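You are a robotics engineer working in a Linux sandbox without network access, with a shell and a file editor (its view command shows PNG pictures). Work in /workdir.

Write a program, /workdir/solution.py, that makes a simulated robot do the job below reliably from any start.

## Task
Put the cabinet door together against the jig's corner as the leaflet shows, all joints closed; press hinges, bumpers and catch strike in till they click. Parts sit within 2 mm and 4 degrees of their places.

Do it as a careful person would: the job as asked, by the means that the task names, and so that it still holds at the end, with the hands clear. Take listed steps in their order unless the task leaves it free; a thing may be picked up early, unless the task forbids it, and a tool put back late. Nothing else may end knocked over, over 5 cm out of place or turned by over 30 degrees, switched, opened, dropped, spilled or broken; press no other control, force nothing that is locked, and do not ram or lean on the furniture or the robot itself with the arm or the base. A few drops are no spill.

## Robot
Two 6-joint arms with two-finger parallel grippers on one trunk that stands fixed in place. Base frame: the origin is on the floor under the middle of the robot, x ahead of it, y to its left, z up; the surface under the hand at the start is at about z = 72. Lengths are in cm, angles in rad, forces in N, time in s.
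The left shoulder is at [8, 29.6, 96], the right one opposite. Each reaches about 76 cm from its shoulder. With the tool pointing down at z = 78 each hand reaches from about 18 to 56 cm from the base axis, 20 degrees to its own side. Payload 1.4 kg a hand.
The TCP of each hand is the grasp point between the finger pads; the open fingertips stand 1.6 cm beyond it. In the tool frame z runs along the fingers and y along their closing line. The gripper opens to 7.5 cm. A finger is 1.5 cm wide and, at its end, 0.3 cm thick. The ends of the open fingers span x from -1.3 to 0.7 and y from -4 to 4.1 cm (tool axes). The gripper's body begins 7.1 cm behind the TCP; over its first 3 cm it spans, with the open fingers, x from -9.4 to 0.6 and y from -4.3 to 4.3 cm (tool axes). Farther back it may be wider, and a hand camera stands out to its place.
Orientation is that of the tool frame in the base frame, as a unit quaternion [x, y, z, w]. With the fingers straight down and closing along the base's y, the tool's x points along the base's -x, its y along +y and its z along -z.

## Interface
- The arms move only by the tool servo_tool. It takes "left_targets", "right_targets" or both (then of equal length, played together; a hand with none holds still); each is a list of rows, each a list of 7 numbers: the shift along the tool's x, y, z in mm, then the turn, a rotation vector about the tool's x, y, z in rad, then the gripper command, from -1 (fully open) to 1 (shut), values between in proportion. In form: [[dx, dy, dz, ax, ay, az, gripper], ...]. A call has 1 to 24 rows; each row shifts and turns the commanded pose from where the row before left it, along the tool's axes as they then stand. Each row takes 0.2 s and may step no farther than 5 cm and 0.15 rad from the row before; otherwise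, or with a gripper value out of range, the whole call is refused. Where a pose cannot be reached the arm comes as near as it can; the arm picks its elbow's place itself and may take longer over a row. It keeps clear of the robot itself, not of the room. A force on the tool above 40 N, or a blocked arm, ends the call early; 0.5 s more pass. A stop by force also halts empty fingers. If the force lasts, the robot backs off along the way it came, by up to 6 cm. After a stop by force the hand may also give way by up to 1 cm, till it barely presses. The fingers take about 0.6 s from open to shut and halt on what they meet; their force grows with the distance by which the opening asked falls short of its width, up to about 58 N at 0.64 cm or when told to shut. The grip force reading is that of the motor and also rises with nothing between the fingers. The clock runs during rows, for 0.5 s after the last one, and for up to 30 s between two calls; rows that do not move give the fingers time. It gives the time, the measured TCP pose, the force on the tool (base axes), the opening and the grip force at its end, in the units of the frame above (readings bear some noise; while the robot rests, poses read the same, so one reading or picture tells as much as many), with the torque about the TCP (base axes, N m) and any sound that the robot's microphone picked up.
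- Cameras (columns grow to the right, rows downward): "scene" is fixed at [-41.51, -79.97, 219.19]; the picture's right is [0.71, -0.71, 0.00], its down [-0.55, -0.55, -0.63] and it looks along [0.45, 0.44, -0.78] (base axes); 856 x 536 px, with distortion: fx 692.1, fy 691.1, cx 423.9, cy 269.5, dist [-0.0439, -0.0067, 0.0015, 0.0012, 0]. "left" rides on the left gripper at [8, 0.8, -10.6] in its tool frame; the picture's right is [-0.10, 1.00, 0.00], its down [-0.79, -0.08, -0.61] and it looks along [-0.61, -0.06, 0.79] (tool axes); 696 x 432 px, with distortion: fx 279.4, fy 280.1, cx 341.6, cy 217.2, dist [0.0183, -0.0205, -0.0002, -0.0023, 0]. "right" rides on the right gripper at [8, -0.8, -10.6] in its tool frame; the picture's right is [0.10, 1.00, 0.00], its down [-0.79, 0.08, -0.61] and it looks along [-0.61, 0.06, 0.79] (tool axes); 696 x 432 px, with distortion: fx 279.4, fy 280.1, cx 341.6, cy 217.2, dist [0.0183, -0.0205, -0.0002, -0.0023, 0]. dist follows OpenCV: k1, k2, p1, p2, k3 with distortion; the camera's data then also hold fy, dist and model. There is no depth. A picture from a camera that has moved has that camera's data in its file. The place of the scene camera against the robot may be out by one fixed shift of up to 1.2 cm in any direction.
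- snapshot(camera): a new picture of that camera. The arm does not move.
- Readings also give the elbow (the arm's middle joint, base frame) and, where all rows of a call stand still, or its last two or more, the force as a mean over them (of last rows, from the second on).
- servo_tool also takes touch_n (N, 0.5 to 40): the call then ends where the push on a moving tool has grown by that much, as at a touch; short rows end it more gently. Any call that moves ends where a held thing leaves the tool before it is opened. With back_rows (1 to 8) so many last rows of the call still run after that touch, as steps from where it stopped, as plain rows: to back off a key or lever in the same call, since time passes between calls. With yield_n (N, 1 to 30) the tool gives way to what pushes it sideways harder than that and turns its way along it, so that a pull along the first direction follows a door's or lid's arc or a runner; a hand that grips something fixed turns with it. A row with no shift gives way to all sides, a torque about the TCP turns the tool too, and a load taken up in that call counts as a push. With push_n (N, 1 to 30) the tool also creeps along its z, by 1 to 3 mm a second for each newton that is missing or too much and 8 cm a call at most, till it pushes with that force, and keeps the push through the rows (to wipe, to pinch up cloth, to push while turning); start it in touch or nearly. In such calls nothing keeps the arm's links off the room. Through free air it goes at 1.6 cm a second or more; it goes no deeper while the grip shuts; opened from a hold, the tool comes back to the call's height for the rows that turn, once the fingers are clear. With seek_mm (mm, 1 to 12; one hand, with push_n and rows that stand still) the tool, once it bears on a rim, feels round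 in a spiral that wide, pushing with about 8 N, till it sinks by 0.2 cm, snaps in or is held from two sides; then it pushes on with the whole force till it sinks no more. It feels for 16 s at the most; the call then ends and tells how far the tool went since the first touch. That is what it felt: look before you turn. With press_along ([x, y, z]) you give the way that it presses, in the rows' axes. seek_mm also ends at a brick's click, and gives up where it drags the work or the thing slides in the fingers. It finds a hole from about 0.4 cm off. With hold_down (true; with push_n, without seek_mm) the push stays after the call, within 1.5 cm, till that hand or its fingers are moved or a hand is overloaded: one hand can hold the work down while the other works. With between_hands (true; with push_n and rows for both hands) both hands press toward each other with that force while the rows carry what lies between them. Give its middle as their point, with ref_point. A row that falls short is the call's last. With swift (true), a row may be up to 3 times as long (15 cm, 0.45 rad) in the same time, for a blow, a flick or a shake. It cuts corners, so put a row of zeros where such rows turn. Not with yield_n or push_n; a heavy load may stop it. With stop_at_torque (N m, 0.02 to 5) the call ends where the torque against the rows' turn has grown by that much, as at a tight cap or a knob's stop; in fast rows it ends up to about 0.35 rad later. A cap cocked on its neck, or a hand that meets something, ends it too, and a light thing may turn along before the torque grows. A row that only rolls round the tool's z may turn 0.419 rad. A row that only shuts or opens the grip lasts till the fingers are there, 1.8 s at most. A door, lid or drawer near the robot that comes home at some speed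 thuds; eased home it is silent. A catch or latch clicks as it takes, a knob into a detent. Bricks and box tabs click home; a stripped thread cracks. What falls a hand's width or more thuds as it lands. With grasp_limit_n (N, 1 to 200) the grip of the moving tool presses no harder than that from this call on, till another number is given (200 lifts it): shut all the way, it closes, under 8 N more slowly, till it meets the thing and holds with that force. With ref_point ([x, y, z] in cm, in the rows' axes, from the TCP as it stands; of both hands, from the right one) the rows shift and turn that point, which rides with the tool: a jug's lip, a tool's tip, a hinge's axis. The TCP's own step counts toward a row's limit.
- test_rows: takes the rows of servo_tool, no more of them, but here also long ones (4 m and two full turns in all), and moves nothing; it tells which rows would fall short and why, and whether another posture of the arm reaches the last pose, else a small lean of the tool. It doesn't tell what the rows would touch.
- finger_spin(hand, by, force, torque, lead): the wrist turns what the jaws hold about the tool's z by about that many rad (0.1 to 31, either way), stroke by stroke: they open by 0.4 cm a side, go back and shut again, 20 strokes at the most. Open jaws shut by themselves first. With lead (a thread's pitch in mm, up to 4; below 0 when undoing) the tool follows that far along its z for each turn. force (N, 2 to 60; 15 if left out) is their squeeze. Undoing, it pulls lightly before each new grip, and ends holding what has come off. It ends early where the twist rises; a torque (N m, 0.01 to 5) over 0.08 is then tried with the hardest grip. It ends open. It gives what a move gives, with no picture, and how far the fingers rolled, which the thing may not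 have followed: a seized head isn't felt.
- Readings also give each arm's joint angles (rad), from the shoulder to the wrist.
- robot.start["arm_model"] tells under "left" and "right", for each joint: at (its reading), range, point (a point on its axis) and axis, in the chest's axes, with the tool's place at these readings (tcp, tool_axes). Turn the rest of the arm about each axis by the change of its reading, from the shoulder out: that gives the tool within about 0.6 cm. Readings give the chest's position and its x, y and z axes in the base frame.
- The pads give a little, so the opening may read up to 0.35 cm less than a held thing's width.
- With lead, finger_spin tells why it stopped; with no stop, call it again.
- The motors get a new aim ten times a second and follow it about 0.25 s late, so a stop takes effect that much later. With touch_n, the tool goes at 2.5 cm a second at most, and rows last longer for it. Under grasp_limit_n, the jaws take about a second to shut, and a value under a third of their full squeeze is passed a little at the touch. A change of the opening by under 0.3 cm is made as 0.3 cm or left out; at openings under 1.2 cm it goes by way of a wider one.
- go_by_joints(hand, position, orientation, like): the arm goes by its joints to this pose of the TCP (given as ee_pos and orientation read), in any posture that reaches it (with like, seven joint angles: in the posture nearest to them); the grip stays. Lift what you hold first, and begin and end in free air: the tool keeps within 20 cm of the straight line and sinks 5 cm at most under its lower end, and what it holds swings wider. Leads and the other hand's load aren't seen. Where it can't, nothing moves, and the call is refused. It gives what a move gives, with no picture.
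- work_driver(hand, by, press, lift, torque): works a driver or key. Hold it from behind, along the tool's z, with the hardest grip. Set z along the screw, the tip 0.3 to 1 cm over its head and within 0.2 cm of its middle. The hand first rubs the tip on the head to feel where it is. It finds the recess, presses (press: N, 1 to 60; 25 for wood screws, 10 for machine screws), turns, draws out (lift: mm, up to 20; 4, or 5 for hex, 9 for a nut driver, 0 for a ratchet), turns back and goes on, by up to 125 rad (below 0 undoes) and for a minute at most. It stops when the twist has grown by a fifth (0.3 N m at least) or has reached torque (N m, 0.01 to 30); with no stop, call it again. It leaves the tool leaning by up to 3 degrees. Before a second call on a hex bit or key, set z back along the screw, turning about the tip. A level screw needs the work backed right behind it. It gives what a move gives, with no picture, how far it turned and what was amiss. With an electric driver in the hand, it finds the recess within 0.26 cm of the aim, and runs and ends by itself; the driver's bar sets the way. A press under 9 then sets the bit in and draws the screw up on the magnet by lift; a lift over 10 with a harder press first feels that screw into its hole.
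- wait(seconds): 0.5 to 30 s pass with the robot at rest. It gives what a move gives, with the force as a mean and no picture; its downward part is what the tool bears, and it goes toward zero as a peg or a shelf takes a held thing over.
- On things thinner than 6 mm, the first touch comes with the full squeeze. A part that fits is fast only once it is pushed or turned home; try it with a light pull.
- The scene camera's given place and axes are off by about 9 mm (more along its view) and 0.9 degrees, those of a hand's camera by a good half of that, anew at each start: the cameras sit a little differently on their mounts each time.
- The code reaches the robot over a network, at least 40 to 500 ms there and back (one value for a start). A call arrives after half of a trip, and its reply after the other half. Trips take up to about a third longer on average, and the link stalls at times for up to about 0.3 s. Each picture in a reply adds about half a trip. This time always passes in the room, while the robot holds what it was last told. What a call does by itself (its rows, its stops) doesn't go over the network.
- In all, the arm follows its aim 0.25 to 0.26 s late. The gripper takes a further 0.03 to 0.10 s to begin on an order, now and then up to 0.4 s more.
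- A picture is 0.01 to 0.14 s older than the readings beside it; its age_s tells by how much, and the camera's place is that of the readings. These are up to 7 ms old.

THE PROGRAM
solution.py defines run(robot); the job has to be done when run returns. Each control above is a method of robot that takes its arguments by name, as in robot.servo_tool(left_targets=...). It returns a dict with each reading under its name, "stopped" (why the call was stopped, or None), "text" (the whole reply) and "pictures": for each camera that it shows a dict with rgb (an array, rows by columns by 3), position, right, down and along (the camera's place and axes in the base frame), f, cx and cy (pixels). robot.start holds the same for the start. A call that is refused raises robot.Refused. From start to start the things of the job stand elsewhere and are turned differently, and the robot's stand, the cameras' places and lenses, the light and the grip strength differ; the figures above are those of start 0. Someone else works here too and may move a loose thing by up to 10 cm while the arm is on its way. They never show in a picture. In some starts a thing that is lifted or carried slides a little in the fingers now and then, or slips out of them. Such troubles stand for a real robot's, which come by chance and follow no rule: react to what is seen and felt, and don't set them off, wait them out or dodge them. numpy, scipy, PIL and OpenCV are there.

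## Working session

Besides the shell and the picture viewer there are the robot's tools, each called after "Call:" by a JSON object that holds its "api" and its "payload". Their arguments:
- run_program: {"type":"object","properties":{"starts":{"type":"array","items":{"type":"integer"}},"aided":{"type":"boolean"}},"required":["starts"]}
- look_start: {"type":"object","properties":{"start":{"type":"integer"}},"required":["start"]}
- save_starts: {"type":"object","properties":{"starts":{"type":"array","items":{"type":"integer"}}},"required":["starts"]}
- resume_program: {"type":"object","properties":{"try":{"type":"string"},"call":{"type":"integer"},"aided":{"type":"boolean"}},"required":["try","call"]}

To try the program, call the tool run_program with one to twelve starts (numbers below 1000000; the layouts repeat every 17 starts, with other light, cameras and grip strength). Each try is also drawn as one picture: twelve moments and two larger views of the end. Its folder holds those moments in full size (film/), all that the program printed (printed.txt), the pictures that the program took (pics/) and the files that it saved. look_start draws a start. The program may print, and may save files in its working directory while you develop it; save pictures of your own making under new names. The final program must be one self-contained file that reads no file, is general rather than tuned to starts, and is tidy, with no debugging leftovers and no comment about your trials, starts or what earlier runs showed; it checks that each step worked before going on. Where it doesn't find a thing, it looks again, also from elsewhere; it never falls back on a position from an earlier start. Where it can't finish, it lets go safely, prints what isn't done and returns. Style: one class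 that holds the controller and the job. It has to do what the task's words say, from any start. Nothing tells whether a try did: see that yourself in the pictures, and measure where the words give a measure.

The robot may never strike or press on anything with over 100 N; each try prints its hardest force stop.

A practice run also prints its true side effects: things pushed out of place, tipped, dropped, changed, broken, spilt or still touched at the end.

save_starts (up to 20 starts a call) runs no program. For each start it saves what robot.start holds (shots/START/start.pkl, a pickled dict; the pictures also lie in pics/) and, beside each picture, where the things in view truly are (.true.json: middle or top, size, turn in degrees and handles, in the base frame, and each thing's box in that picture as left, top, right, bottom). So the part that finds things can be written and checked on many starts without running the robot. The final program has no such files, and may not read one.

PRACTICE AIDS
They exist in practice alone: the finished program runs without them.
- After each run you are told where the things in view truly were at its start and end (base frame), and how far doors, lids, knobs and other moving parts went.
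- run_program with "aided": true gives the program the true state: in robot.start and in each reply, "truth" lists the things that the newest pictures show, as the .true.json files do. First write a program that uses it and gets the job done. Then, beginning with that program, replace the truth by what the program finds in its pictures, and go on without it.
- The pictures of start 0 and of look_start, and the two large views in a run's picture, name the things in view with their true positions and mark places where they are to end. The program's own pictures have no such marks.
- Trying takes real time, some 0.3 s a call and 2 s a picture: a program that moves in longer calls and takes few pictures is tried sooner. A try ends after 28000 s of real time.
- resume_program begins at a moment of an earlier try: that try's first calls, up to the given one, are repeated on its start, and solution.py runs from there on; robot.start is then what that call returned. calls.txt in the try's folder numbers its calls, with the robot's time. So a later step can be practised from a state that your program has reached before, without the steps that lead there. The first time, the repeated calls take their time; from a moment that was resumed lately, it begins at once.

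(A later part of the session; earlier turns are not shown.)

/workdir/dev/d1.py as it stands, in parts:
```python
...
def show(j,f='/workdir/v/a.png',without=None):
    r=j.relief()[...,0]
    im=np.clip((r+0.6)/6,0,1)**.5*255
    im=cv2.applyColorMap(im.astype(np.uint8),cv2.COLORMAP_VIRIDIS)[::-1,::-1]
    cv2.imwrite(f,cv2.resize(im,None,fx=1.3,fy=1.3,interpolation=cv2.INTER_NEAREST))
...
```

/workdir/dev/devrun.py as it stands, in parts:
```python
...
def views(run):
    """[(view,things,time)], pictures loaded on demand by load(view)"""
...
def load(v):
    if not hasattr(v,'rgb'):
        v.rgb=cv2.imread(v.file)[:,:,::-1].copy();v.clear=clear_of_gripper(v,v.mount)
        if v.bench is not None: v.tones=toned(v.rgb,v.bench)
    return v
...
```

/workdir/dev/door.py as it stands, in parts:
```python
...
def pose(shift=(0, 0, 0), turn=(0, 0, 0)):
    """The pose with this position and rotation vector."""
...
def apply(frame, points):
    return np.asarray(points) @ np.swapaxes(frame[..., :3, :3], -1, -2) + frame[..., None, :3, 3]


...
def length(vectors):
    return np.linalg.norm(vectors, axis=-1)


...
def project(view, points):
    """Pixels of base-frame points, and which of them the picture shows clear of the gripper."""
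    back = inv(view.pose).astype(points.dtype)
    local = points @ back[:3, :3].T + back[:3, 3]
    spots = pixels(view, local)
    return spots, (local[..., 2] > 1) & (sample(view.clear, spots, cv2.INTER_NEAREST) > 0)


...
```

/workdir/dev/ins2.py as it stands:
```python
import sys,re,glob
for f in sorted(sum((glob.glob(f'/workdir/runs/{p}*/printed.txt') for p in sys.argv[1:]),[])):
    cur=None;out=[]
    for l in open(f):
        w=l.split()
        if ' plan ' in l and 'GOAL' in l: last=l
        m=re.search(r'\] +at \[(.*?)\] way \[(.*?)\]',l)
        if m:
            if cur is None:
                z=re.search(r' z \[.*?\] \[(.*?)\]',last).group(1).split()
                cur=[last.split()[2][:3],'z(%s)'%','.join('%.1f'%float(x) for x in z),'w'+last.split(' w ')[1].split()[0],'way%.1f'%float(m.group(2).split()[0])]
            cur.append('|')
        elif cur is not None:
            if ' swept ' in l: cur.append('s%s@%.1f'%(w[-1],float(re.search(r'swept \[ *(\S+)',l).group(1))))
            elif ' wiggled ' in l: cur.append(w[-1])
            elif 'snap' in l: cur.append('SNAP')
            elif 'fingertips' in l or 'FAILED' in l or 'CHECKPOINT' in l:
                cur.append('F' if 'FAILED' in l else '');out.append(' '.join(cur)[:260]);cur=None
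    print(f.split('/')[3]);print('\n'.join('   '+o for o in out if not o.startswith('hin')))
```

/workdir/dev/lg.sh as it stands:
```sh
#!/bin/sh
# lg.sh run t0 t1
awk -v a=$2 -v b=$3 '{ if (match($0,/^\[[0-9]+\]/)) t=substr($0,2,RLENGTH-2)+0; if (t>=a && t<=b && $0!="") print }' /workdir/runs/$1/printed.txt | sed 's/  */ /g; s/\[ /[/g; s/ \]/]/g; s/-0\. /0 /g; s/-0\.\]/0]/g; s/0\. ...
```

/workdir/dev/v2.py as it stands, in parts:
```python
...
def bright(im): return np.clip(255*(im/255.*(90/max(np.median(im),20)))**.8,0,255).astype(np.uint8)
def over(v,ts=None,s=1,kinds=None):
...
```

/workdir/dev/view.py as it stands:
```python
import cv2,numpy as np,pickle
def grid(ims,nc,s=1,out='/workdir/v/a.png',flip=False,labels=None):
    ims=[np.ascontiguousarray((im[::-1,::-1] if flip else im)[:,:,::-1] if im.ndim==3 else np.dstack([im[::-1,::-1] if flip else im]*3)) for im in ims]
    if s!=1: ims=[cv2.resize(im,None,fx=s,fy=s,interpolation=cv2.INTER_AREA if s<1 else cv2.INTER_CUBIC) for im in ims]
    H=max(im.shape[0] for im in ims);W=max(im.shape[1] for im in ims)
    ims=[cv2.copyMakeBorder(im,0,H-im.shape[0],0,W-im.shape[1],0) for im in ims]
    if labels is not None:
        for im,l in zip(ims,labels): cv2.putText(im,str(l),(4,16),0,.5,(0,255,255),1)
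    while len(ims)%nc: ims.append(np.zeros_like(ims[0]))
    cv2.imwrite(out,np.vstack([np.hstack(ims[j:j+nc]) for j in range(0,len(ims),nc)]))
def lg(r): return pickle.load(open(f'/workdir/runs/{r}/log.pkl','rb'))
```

```bash
cd /workdir; grep -n "plan\|FAILED\|loosen\|dragged\|Not done\|SEATED" runs/045_start139/printed.txt | cut -c1-220 | tail -70
```

```text
115:[566]   fit plank 0.91 0.91 [-0.02  0.05 -0.04  0.   -0.    0.  ] [ -8.81 -16.49   3.46]
119:[581]   fit plank 0.94 0.94 [-0.3   0.01  0.    0.    0.    0.  ] [ -9.1  -16.52   0.92]
120:[581]  push plank [0. 1. 0.] right cost 3.3 tool [ 0.25  0.26 -0.93] [-0.97  0.   -0.26] aside 0 travel 2.52
123:[609]   fit plank 0.83 0.83 [-0.19 -0.05  0.    0.    0.   -0.01] [ -9.28 -14.05   0.92]
124:[609]  push plank [1. 0. 0.] right cost 3.2 tool [ 0.26  0.25 -0.93] [-0.   -0.97 -0.26] aside 0 travel 2.03
129:[636]   fit plank 0.79 0.79 [-0.11  0.    0.    0.    0.   -0.01] [ -7.39 -14.04   0.92]
130:[636] SEATED plank [-0.14 -0.04  0.    0.    0.   -0.48]
131:[636] SEATED plank [-0.14 -0.04  0.    0.    0.   -0.48]
134:[638] plan plank r 4.2 = 1.1+1.8+1.3+0.0 GOAL [-13.  -16.6   0.9] 1.0 z [ 0.25  0.   -0.97] [ 0.    0.26 -0.97] cam -0.2 -0.3 w 4.4 1.9 
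135:[638] plan plank r 4.2 = 1.1+1.8+1.3+0.0 GOAL [-13.  -16.6   0.9] 1.0 z [ 0.24  0.03 -0.97] [ 0.    0.26 -0.97] cam -0.2 -0.3 w 4.4 1.9 
136:[638] plan plank r 4.2 = 1.1+1.8+1.3+0.0 GOAL [-13.  -16.6   0.9] 1.0 z [ 0.25  0.   -0.97] [ 0.    0.26 -0.97] cam -0.2 -0.3 w 4.4 1.9 
137:[647]   fit plank 0.94 0.94 [ 0.09 -0.01  0.    0.   -0.   -0.  ] [-17.66 -50.78   0.87]
138:[652]   fit plank 0.94 0.94 [ 0.03 -0.03  0.   -0.   -0.   -0.  ] [-17.63 -50.8    0.87]
140:[666]   fit plank 0.93 0.93 [ 0.02 -0.04  0.12 -0.    0.01  0.  ] [-17.74 -50.84   4.98]
142:[673]   fit plank 0.81 0.81 [-0.03  0.19  0.01  0.01 -0.   -0.  ] [-13.07 -16.5    3.99]
146:[694]   fit plank 0.94 0.94 [-0.32 -0.37  0.    0.    0.    0.  ] [-13.41 -17.01   0.92]
147:[694]  push plank [0. 1. 0.] right cost 3.2 tool [-0.07  0.25 -0.97] [-0.97 -0.26 -0.  ] aside 0 travel 3.01
150:[719]   fit plank 0.91 0.91 [ 0.13  0.13  0.    0.    0.   -0.01] [-13.28 -13.87   0.92]
151:[719]  push plank [1. 0. 0.] right cost 3.0 tool [ 0.26  0.25 -0.93] [-0.   -0.97 -0.26] aside 0 travel 1.70
158:[748]   fit plank 0.76 0.76 [-0.14  0.    0.    0.    0.   -0.  ] [-11.75 -13.87   0.92]
159:[748] SEATED plank [-0.17  0.13  0.    0.    0.   -0.61]
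160:[748] SEATED plank [-0.17  0.13  0.    0.    0.   -0.61]
163:[750] plan plank r 7.2 = 1.8+4.3+1.1+0.0 GOAL [-16.2 -16.9   0.9] 1.0 z [ 0.11  0.02 -0.99] [ 0.    0.13 -0.99] cam -0.1 -0.1 w 4.4 1.9 
164:[759]   fit plank 0.95 0.95 [ 0.03 -0.02  0.   -0.   -0.    0.  ] [-14.1  -43.54   0.78]
165:[763]   fit plank 0.95 0.95 [-0.07  0.11  0.   -0.   -0.    0.  ] [-14.18 -43.42   0.78]
167:[779]   fit plank 0.89 0.89 [-0.11 -0.05  0.06 -0.   -0.01 -0.  ] [-14.04 -43.44   4.55]
169:[786]   fit plank 0.91 0.91 [-0.04  0.02 -0.12 -0.01 -0.    0.  ] [-16.24 -17.06   3.67]
173:[803]   fit plank 0.96 0.96 [-0.14  0.1   0.    0.    0.    0.01] [-16.4  -16.83   0.92]
174:[803]  push plank [1. 0. 0.] right cost 2.9 tool [ 0.26  0.25 -0.93] [-0.   -0.97 -0.26] aside 0 travel 0.50
180:[829]   fit plank 0.64 0.64 [-0.2  -0.    0.    0.    0.    0.01] [-16.1  -16.84   0.92]
181:[829]  push plank [0. 1. 0.] right cost 3.0 tool [-0.07  0.25 -0.97] [-0.97 -0.26 -0.  ] aside 0 travel 2.84
184:[853]   fit plank 0.9 0.9 [ 0.01 -0.07  0.    0.    0.   -0.02] [-16.09 -14.07   0.92]
185:[853]  push plank [1. 0. 0.] right cost 3.2 tool [ 0.26  0.48 -0.84] [-0.   -0.87 -0.5 ] aside 0 travel 0.19
189:[881]   fit plank 0.66 0.66 [-0.06  0.    0.    0.    0.    0.02] [-15.96 -14.07   0.92]
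190:[881] SEATED plank [-0.06 -0.07  0.    0.    0.    1.2 ]
191:[881] SEATED plank [-0.06 -0.07  0.    0.    0.    1.2 ]
194:[883] plan rail l 16.0 = 1.4+1.4+1.1+12.1 stage [-24.  -18.6   1. ] 1.0 z [ 0.48 -0.15 -0.87] [-0.   -0.5  -0.87] cam -0.5 -0.5 w 5.0 1.9 
205:[951] plan rail r 4.1 = 1.2+1.7+1.2+0.0 GOAL [-13.2 -27.2   1. ] 1.0 z [-0.    0.13 -0.99] [ 0.13 -0.   -0.99] cam -0.1 -0.1 w 5.0 1.1 
233:[1105] SEATED rail [-0.09 -0.21  0.    0.    0.   -0.79]
234:[1105] SEATED rail [-0.09 -0.21  0.    0.    0.   -0.79]
237:[1108] plan catch stile l 3.9 = 1.1+1.6+1.1+0.0 GOAL [-21.8 -15.3   1. ] 1.0 z [ 0.  0. -1.] [-0. -0. -1.] cam -0.0 -0.0 w 5.5 1.9 
260:[1239] SEATED catch stile [-0.   -0.02  0.    0.    0.    0.11]
261:[1239] SEATED catch stile [-0.   -0.02  0.    0.    0.    0.11]
264:[1242] plan hinge r 36.0 = 5.4+2.3+1.7+26.6 stage [-16.5 -39.3   0.6] 1.0 z [ 0.71  0.05 -0.7 ] [ 0.    0.87 -0.5 ] cam -0.7 0.9 w 1.7 2.8 
265:[1242] plan hinge r 36.0 = 5.4+2.3+1.7+26.6 stage [-16.5 -39.3   0.6] 1.0 z [ 0.71  0.05 -0.7 ] [ 0.    0.87 -0.5 ] cam -0.7 0.9 w 1.7 2.8 
273:[1299] plan hinge l 17.7 = 6.8+1.5+9.4+0.0 GOAL [-2.2 -6.   1.9] 1.0 z [-0.02 -0.79 -0.61] [ 0.79  0.   -0.61] cam -0.8 -0.8 w 1.7 2.8 
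301:[1433] plan hinge r 62.3 = 16.0+2.3+5.7+38.4 stage [-21.5  11.3   1.3] -0.3 z [ 0.68 -0.03 -0.73] [ 0.35  0.61 -0.71] cam -0.7 -0.7 w 1.7 3.7 SKEW -50
303:[1458] FAILED RuntimeError("the fingers don't get round the hinge")
305:[1484]  loosen [22.58 22.62 22.62 23.06 23.37 23.37] [[-3.5, 0.0], [-3.2, -1.3], [-3.2, 1.3], [-5.0, 0.0], [-4.6, -1.9], [-4.6, 1.9]]
309:[1513]  dragged [-3.5  0.   0. ] [-3.51  0.16 -0.46  0.    0.    0.  ]
315:[1536] plan hinge r 65.9 = 7.1+4.1+4.3+50.3 stage [-21.5  11.3   1.3] -0.3 z [ 0.67 -0.21 -0.71] [ 0.2   0.7  -0.68] cam -0.6 -0.7 w 1.25 2.8 
323:[1606] plan hinge l 42.3 = 1.2+1.4+1.3+38.4 stage [-21.5  11.3   1.3] -0.3 z [-0.22  0.13 -0.97] [ 0.13  0.22 -0.97] cam 0.3 0.3 w 1.7 2.8 
331:[1659] plan hinge r 32.5 = 9.6+1.8+4.3+16.9 stage [-16.5 -48.5   0.6] 1.0 z [ 0.36  0.61 -0.71] [-0.   -0.87 -0.5 ] cam -0.7 0.9 w 1.7 1.1 
339:[1723] plan hinge r 8.6 = 3.2+1.0+4.4+0.0 GOAL [ -2.2 -22.    1.9] 1.0 z [-0.    0.5  -0.87] [ 0.5   0.   -0.87] cam -0.5 -0.5 w 1.7 2.8 
360:[1799] plan catch strike r 23.3 = 11.8+0.2+11.3+0.0 GOAL [-21.2 -14.    2.3] 1.0 z [ 0.69  0.15 -0.71] [ 0.18  0.68 -0.71] cam -0.7 -0.7 w 1.8 1.1 
406:[1988] FAILED RuntimeError("the catch strike doesn't go into its hole")
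411:[2033] plan catch strike r 26.7 = 15.2+0.2+11.3+0.0 GOAL [-21.3 -13.6   2.3] 1.0 z [ 0.7   0.07 -0.71] [ 0.18  0.68 -0.71] cam -0.7 -0.7 w 1.8 1.1 
455:[2195] FAILED RuntimeError('the catch strike has slipped out')
462:[2223] plan catch strike l 3.2 = 1.3+0.5+1.4+0.0 GOAL [-21.3 -13.6   2.3] 1.0 z [ 0.06  0.12 -0.99] [ 0.06  0.11 -0.99] cam 0.1 0.1 w 1.8 1.9 
465:[2256] FAILED RuntimeError('the fingers missed the catch strike')
471:[2271] plan catch strike l 3.2 = 1.3+0.5+1.4+0.0 GOAL [-21.3 -13.6   2.3] 1.0 z [-0.08 -0.1  -0.99] [-0.09 -0.09 -0.99] cam 0.1 0.1 w 1.8 1.9 
526:[2456] FAILED RuntimeError("the catch strike doesn't go into its hole")
531:[2488] plan catch strike r 4.3 = 1.5+0.5+2.2+0.0 GOAL [-21.3 -14.    2.3] 1.0 z [-0.07  0.11 -0.99] [ 0.09 -0.09 -0.99] cam 0.1 0.1 w 1.8 1.9 
587:[2685] FAILED RuntimeError("the catch strike doesn't go into its hole")
593:[2730] plan catch strike r 4.3 = 2.3+0.5+1.4+0.0 GOAL [-21.3 -13.9   2.3] 1.0 z [ 0.12 -0.05 -0.99] [-0.09  0.09 -0.99] cam 0.1 0.1 w 1.8 1.1 
648:[2926] FAILED RuntimeError("the catch strike doesn't go into its hole")
649:Not done: the catch strike doesn't go into its hole. Still to be fitted: bumper, bumper, catch strike.
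656:   plank [-11.58 -14.     0.92] z [0. 0. 1.] yaw 90
657:   plank [ -7.25 -14.     0.92] z [0. 0. 1.] yaw 90
658:   plank [-15.9  -14.     0.92] z [0. 0. 1.] yaw 90
```

```bash
cd /workdir; grep -n "plan\|FAILED\|loosen\|dragged\|Not done" runs/045_start121/printed.txt | cut -c1-220 | tail -40; python3 dev/ins2.py 045
```

```text
164:[741] SEATED plank [-0.18 -0.12  0.    0.    0.    1.27]
165:[741] SEATED plank [-0.18 -0.12  0.    0.    0.    1.27]
168:[743] plan plank r 6.5 = 1.1+4.2+1.1+0.0 GOAL [-16.2 -16.9   0.9] 1.0 z [-0.01  0.02 -1.  ] [ 0.  0. -1.] cam 0.0 -0.0 w 4.4 1.9 
169:[751]   fit plank 0.96 0.96 [-0.04  0.04  0.    0.   -0.   -0.  ] [-17.88 -35.7    0.72]
170:[755]   fit plank 0.95 0.95 [-0.06  0.02  0.   -0.    0.    0.  ] [-17.94 -35.68   0.72]
172:[773]   fit plank 0.88 0.88 [-0.04  0.02  0.32  0.   -0.03  0.  ] [-18.03 -35.65   5.03]
174:[779]   fit plank 0.86 0.86 [-0.05 -0.   -0.26 -0.03 -0.    0.  ] [-16.09 -17.     3.64]
178:[794]   fit plank 0.92 0.92 [ 0.06 -0.06  0.    0.    0.    0.  ] [-16.03 -16.96   0.92]
179:[794]  push plank [1. 0. 0.] right cost 3.3 tool [ 0.26  0.48 -0.84] [-0.   -0.87 -0.5 ] aside 0 travel 0.13
185:[819]   fit plank 0.71 0.71 [-0.12  0.29  0.    0.    0.    0.02] [-16.06 -16.67   0.92]
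186:[819]  push plank [0. 1. 0.] right cost 2.9 tool [-0.07  0.25 -0.97] [-0.97 -0.26 -0.  ] aside 0 travel 2.67
189:[841]   fit plank 0.88 0.88 [-0.13 -0.09  0.    0.    0.   -0.02] [-16.19 -14.09   0.92]
190:[841]  push plank [1. 0. 0.] right cost 3.7 tool [ 0.35  0.35 -0.87] [-0.71  0.71 -0.  ] aside 0 travel 0.29
196:[865]   fit plank 0.89 0.89 [-0.36  0.33  0.    0.    0.    0.01] [-16.29 -13.76   0.92]
197:[865] SEATED plank [-0.39  0.24  0.    0.    0.    0.44]
198:[865] SEATED plank [-0.39  0.24  0.    0.    0.    0.44]
201:[868] plan rail l 18.1 = 1.4+2.3+1.3+13.2 stage [-19.   20.5   0.3] 1.0 z [ 0.58 -0.4  -0.71] [ 0.35 -0.61 -0.71] cam -0.7 -0.7 w 5.0 2.8 
211:[924] plan rail l 5.2 = 1.7+1.1+2.4+0.0 GOAL [-13.2 -27.2   1. ] 1.0 z [-0.19  0.33 -0.92] [ 0.38 -0.   -0.92] cam -0.4 -0.4 w 5.0 1.9 
246:[1066] plan catch stile l 3.9 = 1.1+1.6+1.1+0.0 GOAL [-21.8 -15.3   1. ] 1.0 z [ 0. -0. -1.] [-0. -0. -1.] cam -0.0 -0.0 w 5.5 1.9 
269:[1179] plan hinge r 20.9 = 4.9+1.0+1.4+13.6 stage [-14.  -25.5   3.1] 1.0 z [ 0.68  0.11 -0.73] [-0.43  0.75 -0.5 ] cam -0.7 0.9 w 1.7 2.8 
270:[1179] plan hinge r 44.6 = 4.8+2.2+4.7+32.9 stage [-19.   11.3   1.3] -0.3 z [ 0.29  0.51 -0.81] [ 0.3   0.53 -0.79] cam -0.6 -0.6 w 1.7 1.1 
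271:[1179] plan hinge r 20.9 = 4.9+1.0+1.4+13.6 stage [-14.  -25.5   3.1] 1.0 z [ 0.68  0.11 -0.73] [-0.43  0.75 -0.5 ] cam -0.7 0.9 w 1.7 2.8 
279:[1230] plan hinge l 5.5 = 2.2+1.0+2.2+0.0 GOAL [-2.2 -6.   1.9] 1.0 z [ 0.13 -0.23 -0.97] [ 0.26  0.   -0.97] cam -0.3 -0.3 w 1.7 2.8 
298:[1296] plan hinge r 24.7 = 5.9+2.3+1.8+14.8 stage [-16.5 -48.5   0.6] 1.0 z [ 0.34  0.6  -0.73] [-0.   -0.87 -0.5 ] cam -0.7 0.9 w 1.7 1.1 
306:[1348] plan hinge r 6.6 = 2.5+1.0+3.1+0.0 GOAL [ -2.2 -22.    1.9] 1.0 z [-0.    0.38 -0.92] [ 0.38  0.   -0.92] cam -0.4 -0.4 w 1.7 2.8 
308:[1357] plan hinge r 7.4 = 3.4+1.0+3.1+0.0 GOAL [ -2.2 -22.    1.9] 1.0 z [-0.    0.51 -0.86] [ 0.38  0.   -0.92] cam -0.5 -0.4 w 1.7 2.8 
338:[1460] plan catch strike r 3.2 = 1.3+0.5+1.4+0.0 GOAL [-21.2 -14.    2.3] 1.0 z [-0.13 -0.03 -0.99] [-0.11  0.07 -0.99] cam 0.1 0.1 w 1.8 1.9 
436:[1766] FAILED RuntimeError("the catch strike doesn't go into its hole")
445:[1804] plan catch strike r 4.1 = 1.6+0.6+2.0+0.0 GOAL [-21.3 -14.    2.3] 1.0 z [-0. -0. -1.] [-0.  0. -1.] cam -0.0 -0.0 w 1.8 1.1 
500:[1989] FAILED RuntimeError("the catch strike doesn't go into its hole")
505:[2027] plan catch strike r 5.8 = 4.0+0.6+1.3+0.0 GOAL [-21.2 -13.8   2.3] 1.0 z [ 0. -0. -1.] [ 0. -0. -1.] cam -0.0 -0.0 w 1.8 1.9 
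596:[2315] FAILED RuntimeError("the catch strike doesn't go into its hole")
606:[2361] plan catch strike r 6.6 = 3.5+0.5+2.5+0.0 GOAL [-21.4 -14.    2.3] 1.0 z [ 0.08  0.11 -0.99] [ 0.03 -0.13 -0.99] cam 0.1 0.1 w 1.8 1.9 
691:[2644] FAILED RuntimeError("the catch strike doesn't go into its hole")
701:[2696] plan catch strike r 26.1 = 1.2+0.0+1.1+23.8 stage [ -6.5 -43.9   0.3] 0.0 z [-0.06 -0.38 -0.92] [-0.   -0.38 -0.92] cam 0.4 0.4 w 1.8 1.9 
709:[2746] plan catch strike r 16.6 = 2.1+0.1+2.4+11.9 stage [-14.  -25.5   2.7] 1.0 z [-0.    0.61 -0.79] [ 0.69  0.4  -0.61] cam 0.6 -0.8 w 1.8 0.6 
718:[2803] plan catch strike l 3.7 = 1.7+0.5+1.5+0.0 GOAL [-21.2 -13.9   2.3] 1.0 z [-0.07 -0.11 -0.99] [ 0.03  0.13 -0.99] cam 0.1 0.1 w 1.8 1.1 
741:[2905] plan bumper l inf = inf+2.7+inf+0.0 GOAL [-21.2  -2.5   1.9] 1.0 z [ 0.5  -0.86  0.  ] [0. 0. 1.] cam 0.0 0.0 w 1.4 0.6 
742:[2905] plan bumper r 32.9 = 3.0+0.2+2.1+27.6 stage [-14.   -9.4   1.9] 0.0 z [ 0.13 -0.22 -0.97] [ 0.    0.26 -0.97] cam -0.3 -0.3 w 1.4 1.9 
752:[2976] plan bumper l 19.6 = 2.2+2.1+15.2+0.0 GOAL [-21.2  -2.5   2.3] 1.0 z [ 0.   -0.61 -0.79] [-0.21 -0.77 -0.61] cam 0.6 -0.8 w 1.4 1.9 
045_start121
   cat z(-0.1,0.1,-1.0) w1.8 way1.0 | s0.08@0.1 s0.12@0.1 0.14 0.17 0.16 0.16 0.09 s0.09@0.1 0.12 0.18 0.14 0.14 0.08 | s0.01@0.3 s0.03@1.1 | s0.11@0.1 s0.08@0.1 0.10 0.15 0.13 0.13 0.08 s0.07@0.1 0.09 0.15 0.11 0.12 0.08 | s0.12@0.1 s0.10@0.1 0.12 0.12 0.13 0.14
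   cat z(-0.0,0.0,-1.0) w1.8 way0.3 | s-0.00@-0.3 s0.01@0.7 | s0.00@-0.2 s0.04@0.6 | s0.01@0.0 s0.02@0.7 | s0.01@-0.1 s0.02@0.6 | s0.01@-0.1 s0.02@0.6 | s0.01@0.1 s0.04@1.0 | s0.05@-0.1 s0.05@0.7 | s0.04@0.3 s0.02@0.6 | s0.04@-0.1 s0.05@0.7 F
   cat z(0.0,-0.0,-1.0) w1.8 way1.0 | s0.03@-0.1 s0.04@0.6 | s0.04@-0.3 s0.02@0.3 0.05 0.04 0.05 s0.04@1.3 | s-0.03@-0.2 s-0.05@0.3 -0.00 0.03 -0.01 s0.00@1.6 | s-0.03@-0.3 s-0.02@0.5 | s-0.02@-0.2 s-0.03@0.4 -0.00 0.01 -0.01 s0.01@2.1 | s-0.04@-0.2 s-0.01@0.5 0.
   cat z(0.0,-0.1,-1.0) w1.8 way0.3 | s-0.03@0.3 s-0.01@1.3 | s-0.01@0.1 s-0.03@1.2 | s-0.04@0.1 s-0.04@0.2 -0.02 -0.03 0.00 s-0.07@0.4 -0.04 -0.03 -0.01 | s-0.07@-0.6 s-0.09@-0.1 -0.07 -0.07 -0.02 s-0.11@0.6 | s-0.11@-0.6 s-0.03@0.3 -0.04 -0.03 0.03 s-0.09@0.4 -
   cat z(0.0,0.1,-1.0) w1.8 way0.3 | s0.71@-0.0 
   bum z(-0.2,-0.8,-0.6) w1.4 way0.3 | s-0.02@0.1 s-0.01@0.4 -0.02 -0.04 -0.02 s-0.05@1.0 | 
045_start125
   cat z(-0.1,-0.1,-1.0) w1.8 way0.9 | s0.02@-0.2 s0.61@0.1 
   bum z(-0.2,-0.8,-0.6) w1.4 way0.3 | s0.00@-0.2 s-0.01@0.0 -0.03 -0.03 -0.04 s-0.00@0.5 | s-0.01@-0.2 s-0.02@0.1 -0.02 -0.03 -0.01 s0.38@0.5 0.66 
   bum z(-0.2,0.8,-0.6) w1.4 way0.3 | s0.00@0.1 s0.01@1.2 | s0.44@0.2 
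045_start126
   cat z(-0.1,0.1,-1.0) w1.8 way1.0 | s0.64@0.1 
   bum z(-0.2,-0.8,-0.6) w1.4 way0.3 | s-0.07@-0.0 s0.35@0.3 0.48 
   bum z(-0.0,0.8,-0.6) w1.4 way0.3 | s0.54@0.2 
045_start129
   cat z(0.1,0.5,-0.9) w1.8 way0.3 | s0.64@0.2 
   bum z(-0.2,-0.7,-0.7) w1.4 way0.3 | s0.51@0.1 
   bum z(-0.0,0.8,-0.6) w1.4 way0.3 | s0.59@0.1 
045_start132
   cat z(0.0,-0.0,-1.0) w1.8 way1.0 | s0.15@0.0 0.51 
   bum z(-0.2,-0.7,-0.7) w1.4 way0.3 | s0.61@0.1 
   bum z(-0.2,0.8,-0.6) w1.4 way0.3 | s-0.02@0.7 | s-0.02@0.6 | s0.38@0.4 
045_start134
   cat z(-0.1,0.2,-1.0) w1.8 way0.3 | s0.61@0.1 
   bum z(-0.2,-0.7,-0.7) w1.4 way0.3 | s0.29@0.1 0.30 0.25 0.28 0.30 0.28 0.28 0.31 0.31 
   bum z(-0.2,0.8,-0.6) w1.4 way0.3 | s-0.01@0.7 | s0.55@0.4 
045_start139
   cat z(0.2,0.7,-0.7) w1.8 way0.3 | s-0.57@1.1 | s-0.57@1.1 | s-0.56@1.1 | s-0.57@1.1 | s-0.55@1.2 | s-0.55@1.1 | s-0.54@1.3 | s-0.57@1.2 | s-0.52@1.2 F
   cat z(0.2,0.7,-0.7) w1.8 way0.3 | s0.02@-0.6 s0.04@-0.5 0.03 -0.02 -0.05 s0.06@-0.6 0.04 -0.03 -0.02 | s0.02@-0.6 s0.04@-0.5 0.03 -0.03 -0.04 s0.07@-0.5 0.03 -0.04 -0.04 | s-0.74@0.8 | s0.02@0.5 F
   cat z(-0.1,-0.1,-1.0) w1.8 way0.7 | s-0.01@0.2 s0.03@0.7 | s0.02@0.3 s-0.01@0.8 | s0.02@0.3 s0.02@0.9 | s0.03@0.4 s0.03@0.8 | s0.01@0.3 s0.02@0.7 | s0.02@0.4 s0.03@0.8 | s0.02@0.3 s0.04@0.7 | s0.03@0.2 s0.05@0.7 | s0.03@0.3 s0.03@1.0 F
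   cat z(0.1,-0.1,-1.0) w1.8 way0.3 | s-0.04@-0.1 s-0.07@0.8 | s-0.05@0.2 s-0.06@1.0 | s-0.06@0.2 s-0.08@1.0 | s-0.03@0.1 s-0.07@0.9 | s-0.07@0.1 s-0.08@0.9 | s-0.05@0.1 s-0.05@0.9 | s-0.03@0.1 s-0.02@0.9 | s-0.06@0.1 s-0.10@1.3 | s-0.04@0.1 s-0.04@1.1 F
   cat z(-0.1,0.1,-1.0) w1.8 way0.3 | s-0.00@0.4 s-0.01@1.1 | s0.02@0.2 s0.01@1.2 | s0.02@0.1 s0.01@1.0 | s0.03@-0.1 s0.04@1.0 | s0.01@0.2 s-0.01@1.1 | s0.03@0.1 s0.04@0.8 | s0.03@0.1 s0.03@1.0 | s0.04@0.3 s0.02@0.9 | s-0.01@0.1 s0.02@1.4 F
045_start77
   cat z(0.2,0.6,-0.8) w1.8 way0.3 | s0.54@0.5 
   bum z(-0.2,-0.7,-0.7) w1.4 way0.3 | s0.54@0.2 
   bum z(-0.2,0.8,-0.6) w1.4 way0.3 | s0.02@0.7 | s0.71@0.3 
045_start88
```

```bash
cd /workdir; sh dev/lg.sh 045_start139 1790 2330 170
```

```text
[1790] STOPPED stopped in row 3 (right hand): the arm was blocked; the commanded pose is now the measured one
[1792] press 18 [0.04 0.05 -0.03] [-6.8, -4.9, -0.3]
CHECKPOINT h2 call 874 t 1798.9
 cpu 109 rss 349
[1799] plan catch strike r 23.3 = 11.8+0.2+11.3+0.0 GOAL [-21.2 -14. 2.3] 1.0 z [0.69 0.15 -0.71] [0.18 0.68 -0.71] cam -0.7 -0.7 w 1.8 1.1 
[1812] fit catch strike 0.57 0.85 [-0.08 0.13 0 0 0 0.] [12.31 -42.03 0.3]
[1833] closed 1.6 [0.04 0.03 -0.02 0 0 0.]
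[1837] fit catch strike 0.02 0.19 [-0.08 -0.01 -0.46 0 -0.01 0] [12.25 -41.99 3.89]
[1837] in hand False 1.6 [-0.72 0 1.25]
[1848] anchor 0.86 [0.08 0.1 -0.06 -0.23 0.5 -0.15]
[1848] fit catch stile 0.76 0.76 [-0.04 0.36 0 0 0 0.] [-20.29 -13.64 0.95]
[1852] fit catch strike 0.77 0.59 [0.02 -0.03 0.03 -0.06 0.01 0.] [-21.32 -14.05 5.38]
[1852] in hand True 1.6 [-0.76 0.03 1.18]
[1868] fit catch stile 0.67 0.67 [0.03 0.03 -0.01 0 0 0.01] [-20.26 -13.62 0.94]
[1868] fit catch strike 0.49 0.22 [0.11 0.41 0 0 0 0.] [-21.26 -13.84 2.69]
[1868] at [-0.2 -0.06 0.] way [0.26 0.97 0.] turn [0.98 -0.78 -0.27]
[1874] touched 0 [0 -0.06 0.57] -0.57
[1880] swept [1.06 -0.34 0.57] -0.57
[1881] fit catch stile 0.67 0.67 [-0.01 0.15 -0.01 -0.01 0 0.] [-20.3 -13.49 0.94]
[1881] at [0.95 -0.41 0.57] way [0.26 0.97 0.] turn [1.71 -1.34 0.43]
[1888] touched 0 [0.21 0.13 0.57] -0.57
[1893] swept [1.12 -0.13 0.58] -0.57
[1895] fit catch stile 0.71 0.71 [-0.03 0.19 -0.01 -0.01 0 0.] [-20.32 -13.45 0.94]
[1895] at [1.1 -0.15 0.57] way [0.26 0.97 0.] turn [1.68 -1.68 0.2]
[1901] touched 0.15 [0.25 0.4 0.56] -0.56
[1907] swept [1.14 0.06 0.56] -0.56
[1908] fit catch stile 0.73 0.73 [-0.06 0.04 -0.01 0 0 0.] [-20.35 -13.6 0.94]
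[1908] at [1.3 0.08 0.56] way [0.26 0.97 0.] turn [1.65 -1.4 0.1]
[1914] touched -0.15 [0.18 0.21 0.57] -0.57
[1920] swept [1.13 -0.2 0.57] -0.57
[1921] fit catch stile 0.74 0.74 [-0.04 0.2 -0.01 -0.01 0 0.] [-20.33 -13.45 0.94]
[1921] at [0.98 -0.22 0.57] way [0.26 0.97 0.] turn [1.84 -1.35 0.53]
[1928] touched 0.3 [0.06 0.53 0.58] -0.58
[1934] swept [1.24 0.33 0.56] -0.55
[1935] fit catch stile 0.74 0.74 [-0.04 0.18 -0.04 -0.01 0 0.] [-20.33 -13.46 0.91]
[1935] at [1.26 0.33 0.58] way [0.26 0.97 0.] turn [1.84 -1.58 0.07]
[1942] touched 0 [0.28 0.21 0.59] -0.56
[1947] swept [1.11 0.01 0.58] -0.55
[1949] fit catch stile 0.72 0.72 [-0.01 0.18 -0.03 -0.01 0 0.] [-20.3 -13.47 0.92]
[1949] at [1.11 0.04 0.57] way [0.26 0.97 0.] turn [1.97 -1.1 0.23]
[1955] touched -0.3 [0.32 0.02 0.6] -0.58
[1960] swept [1.28 -0.34 0.56] -0.54
[1962] fit catch stile 0.74 0.74 [-0.03 0.1 -0.03 -0.01 0 0] [-20.32 -13.54 0.92]
[1962] at [1.36 -0.34 0.56] way [0.26 0.97 0.] turn [2.05 -1.75 0.62]
[1969] touched 0.45 [0.19 0.5 0.6] -0.57
[1974] swept [1.17 0.44 0.59] -0.57
[1976] fit catch stile 0.68 0.68 [-0.03 0.47 -0.02 -0.01 0 0.] [-20.32 -13.17 0.93]
[1976] at [0.82 0.34 0.58] way [0.26 0.97 0.] turn [1.81 -1.46 -0.1]
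[1982] touched -0.45 [0.29 -0.28 0.56] -0.55
[1988] swept [1.18 -0.61 0.54] -0.52
[1988] FAILED RuntimeError("the catch strike doesn't go into its hole")
[2002] fit catch strike 0.0 0.11 [-0.04 -0.01 -0.34 0 0.01 0] [12.12 -42.04 3.06]
[2002] in hand False 1.6 [-1.2 0.03 0.82]
[2007] put 0.14 [0.53 0.08 0.18 0 -0.03 0]
[2033] again catch strike 0.85 [12.69 -42.04 0.47]
[2033] plan catch strike r 26.7 = 15.2+0.2+11.3+0.0 GOAL [-21.3 -13.6 2.3] 1.0 z [0.7 0.07 -0.71] [0.18 0.68 -0.71] cam -0.7 -0.7 w 1.8 1.1 
[2047] fit catch strike 0.5 0.7 [-0.34 0.03 0 0 0 0.] [12.34 -42.01 0.47]
[2060] closed 1.54 [0.12 0 0.01 0 0 0]
[2064] fit catch strike 0.0 0.17 [-0.05 -0.01 -0.28 0 0 0.] [12.25 -42.02 3.75]
[2064] in hand False 1.54 [-0.6 0 1.31]
[2075] anchor 0.85 [0.05 0.05 -0.04 -0.22 0.51 -0.14]
[2075] fit catch stile 0.73 0.73 [-0.03 0.08 0 0 0 0] [-20.32 -13.57 0.95]
[2079] fit catch strike 0.83 0.53 [0 -0.06 -0.11 -0.07 0.02 0.] [-21.09 -13.71 5.14]
[2079] in hand True 1.54 [-0.64 0.02 1.38]
[2092] fit catch stile 0.66 0.66 [-0.05 0.09 0 0 0 0.01] [-20.37 -13.47 0.95]
[2092] fit catch strike 0.4 0.18 [0.09 0.36 0 0 0 0.] [-21.45 -14.03 2.7]
[2092] at [-0.54 -0.06 0.] way [0.26 0.97 0.] turn [0.59 0.1 -0.44]
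[2098] touched 0 [-0.67 -0.06 0.02] -0.02
[2103] swept [-0.57 -0.11 -0.02] 0.02
[2108] swept [-0.54 -0.13 -0.04] 0.04
[2110] wiggled 3.5 [-0.56 -0.12 -0.03] 0.03
[2112] wiggled 5 [-0.55 -0.14 0.02] -0.02
[2115] wiggled 6 [-0.45 -0.05 0.05] -0.05
[2121] swept [-0.55 -0.1 -0.06] 0.06
[2123] wiggled 3.5 [-0.55 -0.13 -0.04] 0.04
[2125] wiggled 5 [-0.51 -0.15 0.03] -0.03
[2129] wiggled 6 [-0.46 -0.08 0.02] -0.02
[2130] fit catch stile 0.73 0.73 [0.08 0.05 0.05 0 0 0.01] [-20.24 -13.52 1.]
[2130] at [-0.45 0.05 -0.02] way [0.26 0.97 0.] turn [1.81 0.6 -3.75]
[2136] touched 0 [-0.64 0.03 0] -0.05
[2142] swept [-0.55 0.01 -0.07] 0.02
[2146] swept [-0.54 -0.04 -0.09] 0.04
[2148] wiggled 3.5 [-0.51 -0.01 -0.09] 0.03
[2150] wiggled 5 [-0.48 0.02 -0.02] -0.03
[2154] wiggled 6 [-0.43 0.06 -0.01] -0.04
[2159] swept [-0.52 -0.03 -0.12] 0.07
[2161] wiggled 3.5 [-0.57 -0.06 -0.08] 0.03
[2164] wiggled 5 [-0.5 -0.02 -0.02] -0.04
[2167] wiggled 6 [-0.45 0.04 -0.01] -0.04
[2168] fit catch stile 0.65 0.65 [0.07 0.06 0.05 0 0 0.01] [-20.24 -13.5 1.]
[2168] at [-0.47 0.04 -0.02] way [0.26 0.97 0.] turn [1.09 -0.11 -4.51]
[2174] touched 0.15 [-0.08 0.03 0.69] -0.74
[2180] swept [0.77 -0.08 0.68] -0.74
[2182] fit catch stile 0.7 0.7 [0.04 0.04 -0.05 -0.01 0 0.] [-20.28 -13.53 0.9]
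[2182] at [0.8 -0.13 0.78] way [0.26 0.97 0.] turn [2.17 -0.49 0.68]
[2188] touched -0.15 [-0.08 0.29 0.78] -0.73
 [2193.6] TEXT stopped in row 17 (right hand): the held thing left the tool; the commanded pose is now the measured one
[2194] STOPPED stopped in row 17 (right hand): the held thing left the tool; the commanded pose is now the measured one
[2195] swept [0.54 0.2 0.02] 0.02
[2195] FAILED RuntimeError('the catch strike has slipped out')
[2196] STOPPED None
[2223] again catch strike 0.04 [-21.24 -12.74 2.74]
[2223] find catch strike 0.77 [-20.85 -9.6 2.61] [0 0 1.]
[2223] find catch strike 0.13 [-19.82 -17.09 2.7] [0 0 1.]
[2223] find catch strike 0.11 [-19.41 -15.71 2.76] [0 0 1.]
[2223] find catch strike 0.08 [-9.39 -2.38 3.01] [-0.45 0.89 0.]
[2223] plan catch strike l 3.2 = 1.3+0.5+1.4+0.0 GOAL [-21.3 -13.6 2.3] 1.0 z [0.06 0.12 -0.99] [0.06 0.11 -0.99] cam 0.1 0.1 w 1.8 1.9 
[2235] fit catch strike 0.72 0.5 [0.17 0.33 0 0 0 0.] [-20.68 -9.26 2.7]
[2255] closed 0.65 [0.73 -0.3 0.88 -0.01 -0.04 0.]
[2256] FAILED RuntimeError('the fingers missed the catch strike')
[2271] again catch strike 0.25 [-20.43 -9.37 2.69]
[2271] find catch strike 0.75 [-19.76 -9.38 2.52] [0 0 1.]
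[2271] find catch strike 0.23 [-27.13 -13.21 0.91] [-0.06 1. 0.]
[2271] find catch strike 0.21 [-21.07 -20.69 2.67] [-0.7 0.71 0.]
[2271] find catch strike 0.16 [-24.06 0.26 1.9] [0 0 1.]
[2271] plan catch strike l 3.2 = 1.3+0.5+1.4+0.0 GOAL [-21.3 -13.6 2.3] 1.0 z [-0.08 -0.1 -0.99] [-0.09 -0.09 -0.99] cam 0.1 0.1 w 1.8 1.9 
[2284] fit catch strike 0.92 0.45 [-0.23 -0.3 0 0 0 0.] [-19.99 -9.68 2.7]
[2298] closed 1.63 [0.06 -0.05 0.04 0 0 0]
[2302] fit catch strike 0.22 0.39 [-0.03 -0.02 -0.02 0 0 0.] [-19.77 -9.87 6.59]
[2302] in hand False 1.63 [-0.02 0 1.59]
[2306] anchor 0.83 [-0.16 0.14 0.2 0.48 -0.16 -0.03]
[2306] fit catch stile 0.7 0.7 [0.04 -0.41 0 0 0 -0.01] [-20.28 -13.97 0.95]
[2310] fit catch strike 0.69 0.39 [-0.02 -0.02 -0.02 0 0 0.] [-21.21 -13.62 5.12]
[2310] in hand True 1.63 [0.01 0 1.61]
[2320] fit catch stile 0.85 0.85 [-0.16 -0.05 -0.03 0 0 0] [-20.44 -14.02 0.92]
[2320] fit catch strike 0.69 0.34 [-0.11 -0.11 0 0 0 0.] [-22.05 -14.67 2.67]
[2320] at [-0.89 -0.03 0.] way [0.71 0.71 0.] turn [-0.1 0.12 0.23]
[2327] touched 0 [-0.2 -0.05 0] 0.00
```

```bash
cd /workdir; sh dev/lg.sh 045_start139 2440 2560 170; tail -22 runs/045_start139/printed.txt; ls runs/045_start139 runs/045_start139/pics | head -40; cat dev/devrun.py; cat dev/v2.py
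```

```text
[2440] swept [0.67 0.47 0.] 0.05
[2442] fit catch stile 0.87 0.87 [-0.02 0.06 -0.09 0 0 0.] [-20.3 -13.91 0.86]
[2442] at [0.68 0.5 0.02] way [0.71 0.71 0.] turn [-0.34 0.25 -0.01]
[2448] touched -0.45 [-0.04 -0.44 0.05] 0.02
[2453] swept [0.34 -0.41 0.04] 0.03
[2456] swept [1.04 -0.41 0.04] 0.03
[2456] FAILED RuntimeError("the catch strike doesn't go into its hole")
[2463] fit catch strike 0.15 0.39 [0 0.01 0 0 0 0] [-19.99 -9.55 5.64]
[2463] in hand False 1.63 [0.17 0 1.44]
[2471] put -0.1 [0.12 -0.05 -0.1 0 0 0.]
[2488] again catch strike 1.01 [-19.62 -9.4 2.5]
[2488] plan catch strike r 4.3 = 1.5+0.5+2.2+0.0 GOAL [-21.3 -14. 2.3] 1.0 z [-0.07 0.11 -0.99] [0.09 -0.09 -0.99] cam 0.1 0.1 w 1.8 1.9 
[2505] fit catch strike 0.73 0.5 [0.13 0.46 0 0 0 0.] [-19.5 -8.95 2.7]
[2512] closed 1.66 [-0.07 0.09 -0.08 0 0 0.]
[2517] fit catch strike 0.18 0.35 [-0.05 0.08 -0.05 0 0 0.] [-19.65 -8.82 6.6]
[2517] in hand False 1.66 [0.32 0 1.53]
[2529] anchor 0.93 [0.07 0.1 0.22 0.02 0.34 -0.34]
[2529] fit catch stile 0.85 0.85 [-0.04 0.06 0 0 0 0.] [-20.31 -13.92 0.95]
[2533] fit catch strike 0.69 0.52 [0.02 -0.02 -0.01 0 0 0] [-21.43 -14.12 5.07]
[2533] in hand True 1.66 [0.3 0 1.54]
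[2544] fit catch stile 0.84 0.84 [0.05 0.07 0.12 0 0 -0.01] [-20.27 -13.85 1.07]
[2544] fit catch strike 0.58 0.39 [0.12 -0.12 0 0 0 0.] [-21.41 -14.93 2.82]
[2544] at [-1.09 -0.14 0.] way [0.26 0.97 0.] turn [0.06 -0.13 0.46]
[2550] touched 0 [-0.54 -0.05 0.05] -0.05
[2555] swept [-0.14 0.11 0.04] -0.04
[2559] swept [0.8 0.1 0.07] -0.07
[2560] fit catch stile 0.89 0.89 [0.1 0.08 0.19 -0.01 0 -0.01] [-20.21 -13.83 1.14]
[2560] at [0.76 0.15 0.] way [0.26 0.97 0.] turn [0.65 0.02 0.03]





















END cpu 146 wall 6373 home hcrrppphh
runs/045_start139:
calls.txt
ck_b1.pkl
ck_b2.pkl
ck_b3.pkl
ck_b4.pkl
ck_b5.pkl
ck_b6.pkl
ck_b7.pkl
ck_cal.pkl
ck_clear.pkl
ck_end.pkl
ck_h1.pkl
ck_h2.pkl
ck_x.pkl
film
film.png
pics
printed.txt
solution.py
views.pkl

runs/045_start139/pics:
000_left.json
000_left.png
000_right.json
000_right.png
000_scene.json
000_scene.png
005_left.json
005_left.png
007_right.json
007_right.png
011_left.json
011_left.png
013_right.json
013_right.png
019_left.json
019_left.png
021_right.json
import os; os.environ['OPENBLAS_NUM_THREADS']='1'
import pickle,time,sys,io,json,zlib
import numpy as np,cv2
cv2.setNumThreads(1)
import door
from door import *
np.set_printoptions(precision=2,suppress=True,linewidth=220)
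KINDS={v.name:v for v in vars(door).values() if isinstance(v,SimpleNamespace) and hasattr(v,'pieces')}
T0=time.time();LIMIT=[8500];SEEN={}
class Late(BaseException): pass
class Rec:
    def __init__(s,robot,n=0):
        s._r=robot; s.start=robot.start; s.Refused=robot.Refused; s.n=n; s.log=[]
    def __getattr__(s,name):
        f=getattr(s._r,name)
        def g(**kw):
            if time.time()-T0>LIMIT[0]: LIMIT[0]=1e9; raise Late
            r=f(**kw); s.n+=1
            odd=[l for l in r.get('text','').split('\n') if l and name!='snapshot' and not l.startswith(('stops so far','left_','right_','chest ','time'))]
            odd=[l for l in odd if SEEN.setdefault(l[:14],[]).append(0) or len(SEEN[l[:14]])<3 or any(w in l for w in ('heard','stopped','reach','commanded','short'))]
            if odd: print('  [%s] TEXT'%r.get('time'),' | '.join(odd)[:300])
            return r
        return g
class P(pickle.Pickler):
    def persistent_id(s,o):
        if isinstance(o,SimpleNamespace) and hasattr(o,'pieces') and KINDS.get(getattr(o,'name',0)) is o: return o.name
        if isinstance(o,Rec): return 'robot'
class U(pickle.Unpickler):
    def persistent_load(s,i): return None if i=='robot' else KINDS[i]
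def dump(o,f):
    with open(f,'wb') as h: P(h).dump(o)
def undump(f): return U(open(f,'rb')).load()
def save(job,name):
    d=dict(job.__dict__); d.pop('troubles'); d['reply']={k:v for k,v in d['reply'].items() if k!='pictures'}
    if name!='cal':
        for a in job.arms: a.views=[]
    dump((job.robot.n,d),f'ck_{name}.pkl'); print('CHECKPOINT',name,'call',job.robot.n,'t',job.reply.get('time'))
def restore(path,robot,cls=DoorJob):
    n,d=undump(path); job=cls.__new__(cls); job.__dict__.update(d); job.robot=Rec(robot,n) if robot is not None else None
    for a in job.arms:
        for k,v in dict(force=np.zeros(3),point=FINGERTIP,origin=None).items(): a.__dict__.setdefault(k,v)
    job.__dict__.setdefault('surveyed',True); job.__dict__.setdefault('clicks',0); job.__dict__.setdefault('pops',0); job.__dict__.setdefault('step',None)
    job.__dict__.setdefault('anchors',job.things[:1])
    for t in job.things: t.__dict__.setdefault('riders',[]); t.__dict__.setdefault('home',False); t.__dict__.setdefault('tried',[]); t.__dict__.setdefault('clicked',False)
    for t in job.things:
        if 'goal' not in t.__dict__: t.goal=min((g for k,g,_,_ in DOOR if k is t.kind),key=lambda g:length((g-t.pose)[:3,3]),default=None) if t.home else None
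    job.troubles=(RuntimeError,ValueError,cv2.error)+((robot.Refused,) if robot is not None else ())
    if robot is not None: job.read(robot.start)
    return job
def layout(robot):
    """which of the 17 layouts, by the folder's name"""
    i=int(os.getcwd().split('start')[-1])%17
    return i,pickle.load(open('/workdir/dev/lay.pkl','rb'))[i]
def things(j):
    for t in j.things[2:]: print('  ',t.kind.name,apply(t.pose,[t.kind.middle])[0],'z',t.pose[:3,2],'yaw %.0f'%np.degrees(np.arctan2(t.pose[1,1],t.pose[0,1])))
def door7(robot):
    j=restore('/workdir/runs/022_start7/ck_d.pkl',robot);k=restore('/workdir/runs/025_start7/ck_cal.pkl',None)
    j.wall=k.wall;j.clutter=k.clutter;j.things+=[t for t in k.things if t.kind.rims is None]
    j.all(CATCH_STILE)[0].pose=pose([-20.25,-14,.95]);j.all(HINGE_STILE)[0].pose=pose([-2.75,-14,.95])
    return j
def ck(j,name): j.read(j.robot.wait(seconds=.5)); save(j,name)
def keep(j):
    """keeps the data of all views; the pictures are in pics/"""
    snap=DoorJob.snapshot
    def s(self,arm):
        v=snap(self,arm)
        with open('views.pkl','ab') as h: P(h).dump(({k:x for k,x in vars(v).items() if k not in('rgb','tones','clear')},arm.bench,arm.mount,[(t.kind,t.pose.copy(),t.home) for t in self.things],self.reply['time']))
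        return v
    DoorJob.snapshot=s
    def note(self,*w):
        print(f"[{self.reply['time']:.0f}]",*w)
        if w[0]=='FAILED' and 'RuntimeError' not in w[1]: traceback.print_exc(file=sys.stdout)
    DoorJob.note=note
    DoorJob.checkpoint=lambda self,name:(ck(self,name),print('  cpu %.0f rss %d'%(time.process_time(),resource.getrusage(0).ru_maxrss//1024)),things(self) if name in('cal','x') else 0)
import resource,glob,traceback
def views(run):
    """[(view,things,time)], pictures loaded on demand by load(view)"""
    out=[];h=open(f'/workdir/runs/{run}/views.pkl','rb')
    pics=sorted(glob.glob(f'/workdir/runs/{run}/pics/*.png'),key=lambda f:int(f.split('/')[-1].split('_')[0]))
    while True:
        try: d,bench,mount,ts,t=U(h).load()
        except EOFError: break
        v=SimpleNamespace(**d,bench=bench,mount=mount,time=t,things=[SimpleNamespace(kind=k,pose=f,home=o,riders=[],tried=[]) for k,f,o in ts]);out.append(v)
    for v,f in zip(out[::-1],pics[::-1]): v.file=f
    return out
def load(v):
    if not hasattr(v,'rgb'):
        v.rgb=cv2.imread(v.file)[:,:,::-1].copy();v.clear=clear_of_gripper(v,v.mount)
        if v.bench is not None: v.tones=toned(v.rgb,v.bench)
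    return v
def whole(robot):
    j=DoorJob(Rec(robot)); keep(j)
    try: j.run()
    except (Exception,Late):
        traceback.print_exc(file=sys.stdout); ck(j,'crash')
    print('\n'*40+'END cpu %.0f wall %.0f'%(time.process_time(),time.time()-T0),'home',''.join(t.kind.name[0] for t in j.things if t.home))
from devrun import *
from view import grid as show
def bright(im): return np.clip(255*(im/255.*(90/max(np.median(im),20)))**.8,0,255).astype(np.uint8)
def over(v,ts=None,s=1,kinds=None):
    load(v);im=cv2.resize(bright(v.rgb),None,fx=s,fy=s,interpolation=cv2.INTER_CUBIC)
    for t in (v.things if ts is None else ts):
        k,f=t.kind,t.pose
        if kinds and k.name not in kinds: continue
        e=silhouette(v,k.pieces,inv(v.pose)@f) if k.rims is None else k.rims
        sp,ok=project(v,apply(f,e[:,0]))
        for p in (sp[ok]+.5)*s-.5: cv2.circle(im,(int(round(p[0])),int(round(p[1]))),int(s>1.5),(255,0,0),-1)
    return im
if __name__=='__main__':
    V=views(sys.argv[1])
    if len(sys.argv)==2: print([(i,round(v.time),v.hand[0]) for i,v in enumerate(V)]);sys.exit()
    T=[float(a) for a in sys.argv[2:]]; W=[min(V,key=lambda v:abs(v.time-t)) for t in T]
    show([over(v) for v in W],min(2,len(W)) if len(W)<5 else 3,1 if len(W)<5 else .75,labels=['%.0f'%v.time for v in W])
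```

```bash
cd /workdir/dev; cat view.py; cat > z3.py <<'EOF'
from v2 import *
# z3.py run kindname times... : crops round the believed thing, plain and with overlay
V=views(sys.argv[1]);kind=sys.argv[2];ims=[];labs=[]
for t in map(float,sys.argv[3:]):
    v=min(V,key=lambda v:abs(v.time-t));load(v)
    cands=[th for th in v.things if th.kind.name==kind]
    th=min(cands,key=lambda th:length(th.pose[:3,3]-apply(v.pose,[[0,0,16]])[0]))
    p=project(v,th.pose[None,:3,3])[0][0]
    s=4;h=55
    x,y=int(np.clip(p[0],h,696-h)),int(np.clip(p[1],h,432-h))
    a=cv2.resize(bright(v.rgb),None,fx=s,fy=s,interpolation=cv2.INTER_CUBIC)[(y-h)*s:(y+h)*s,(x-h)*s:(x+h)*s]
    b=over(v,s=s)[(y-h)*s:(y+h)*s,(x-h)*s:(x+h)*s]
    ims+=[a,b];labs+=['%.0f %s'%(v.time,v.hand[0]),'']
show(ims,4,1,labels=labs)
EOF
python3 z3.py 045_start139 "catch strike" 1852 1868 2223 2284 2310 2320
```

```text
import cv2,numpy as np,pickle
def grid(ims,nc,s=1,out='/workdir/v/a.png',flip=False,labels=None):
    ims=[np.ascontiguousarray((im[::-1,::-1] if flip else im)[:,:,::-1] if im.ndim==3 else np.dstack([im[::-1,::-1] if flip else im]*3)) for im in ims]
    if s!=1: ims=[cv2.resize(im,None,fx=s,fy=s,interpolation=cv2.INTER_AREA if s<1 else cv2.INTER_CUBIC) for im in ims]
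    H=max(im.shape[0] for im in ims);W=max(im.shape[1] for im in ims)
    ims=[cv2.copyMakeBorder(im,0,H-im.shape[0],0,W-im.shape[1],0) for im in ims]
    if labels is not None:
        for im,l in zip(ims,labels): cv2.putText(im,str(l),(4,16),0,.5,(0,255,255),1)
    while len(ims)%nc: ims.append(np.zeros_like(ims[0]))
    cv2.imwrite(out,np.vstack([np.hstack(ims[j:j+nc]) for j in range(0,len(ims),nc)]))
def lg(r): return pickle.load(open(f'/workdir/runs/{r}/log.pkl','rb'))
```

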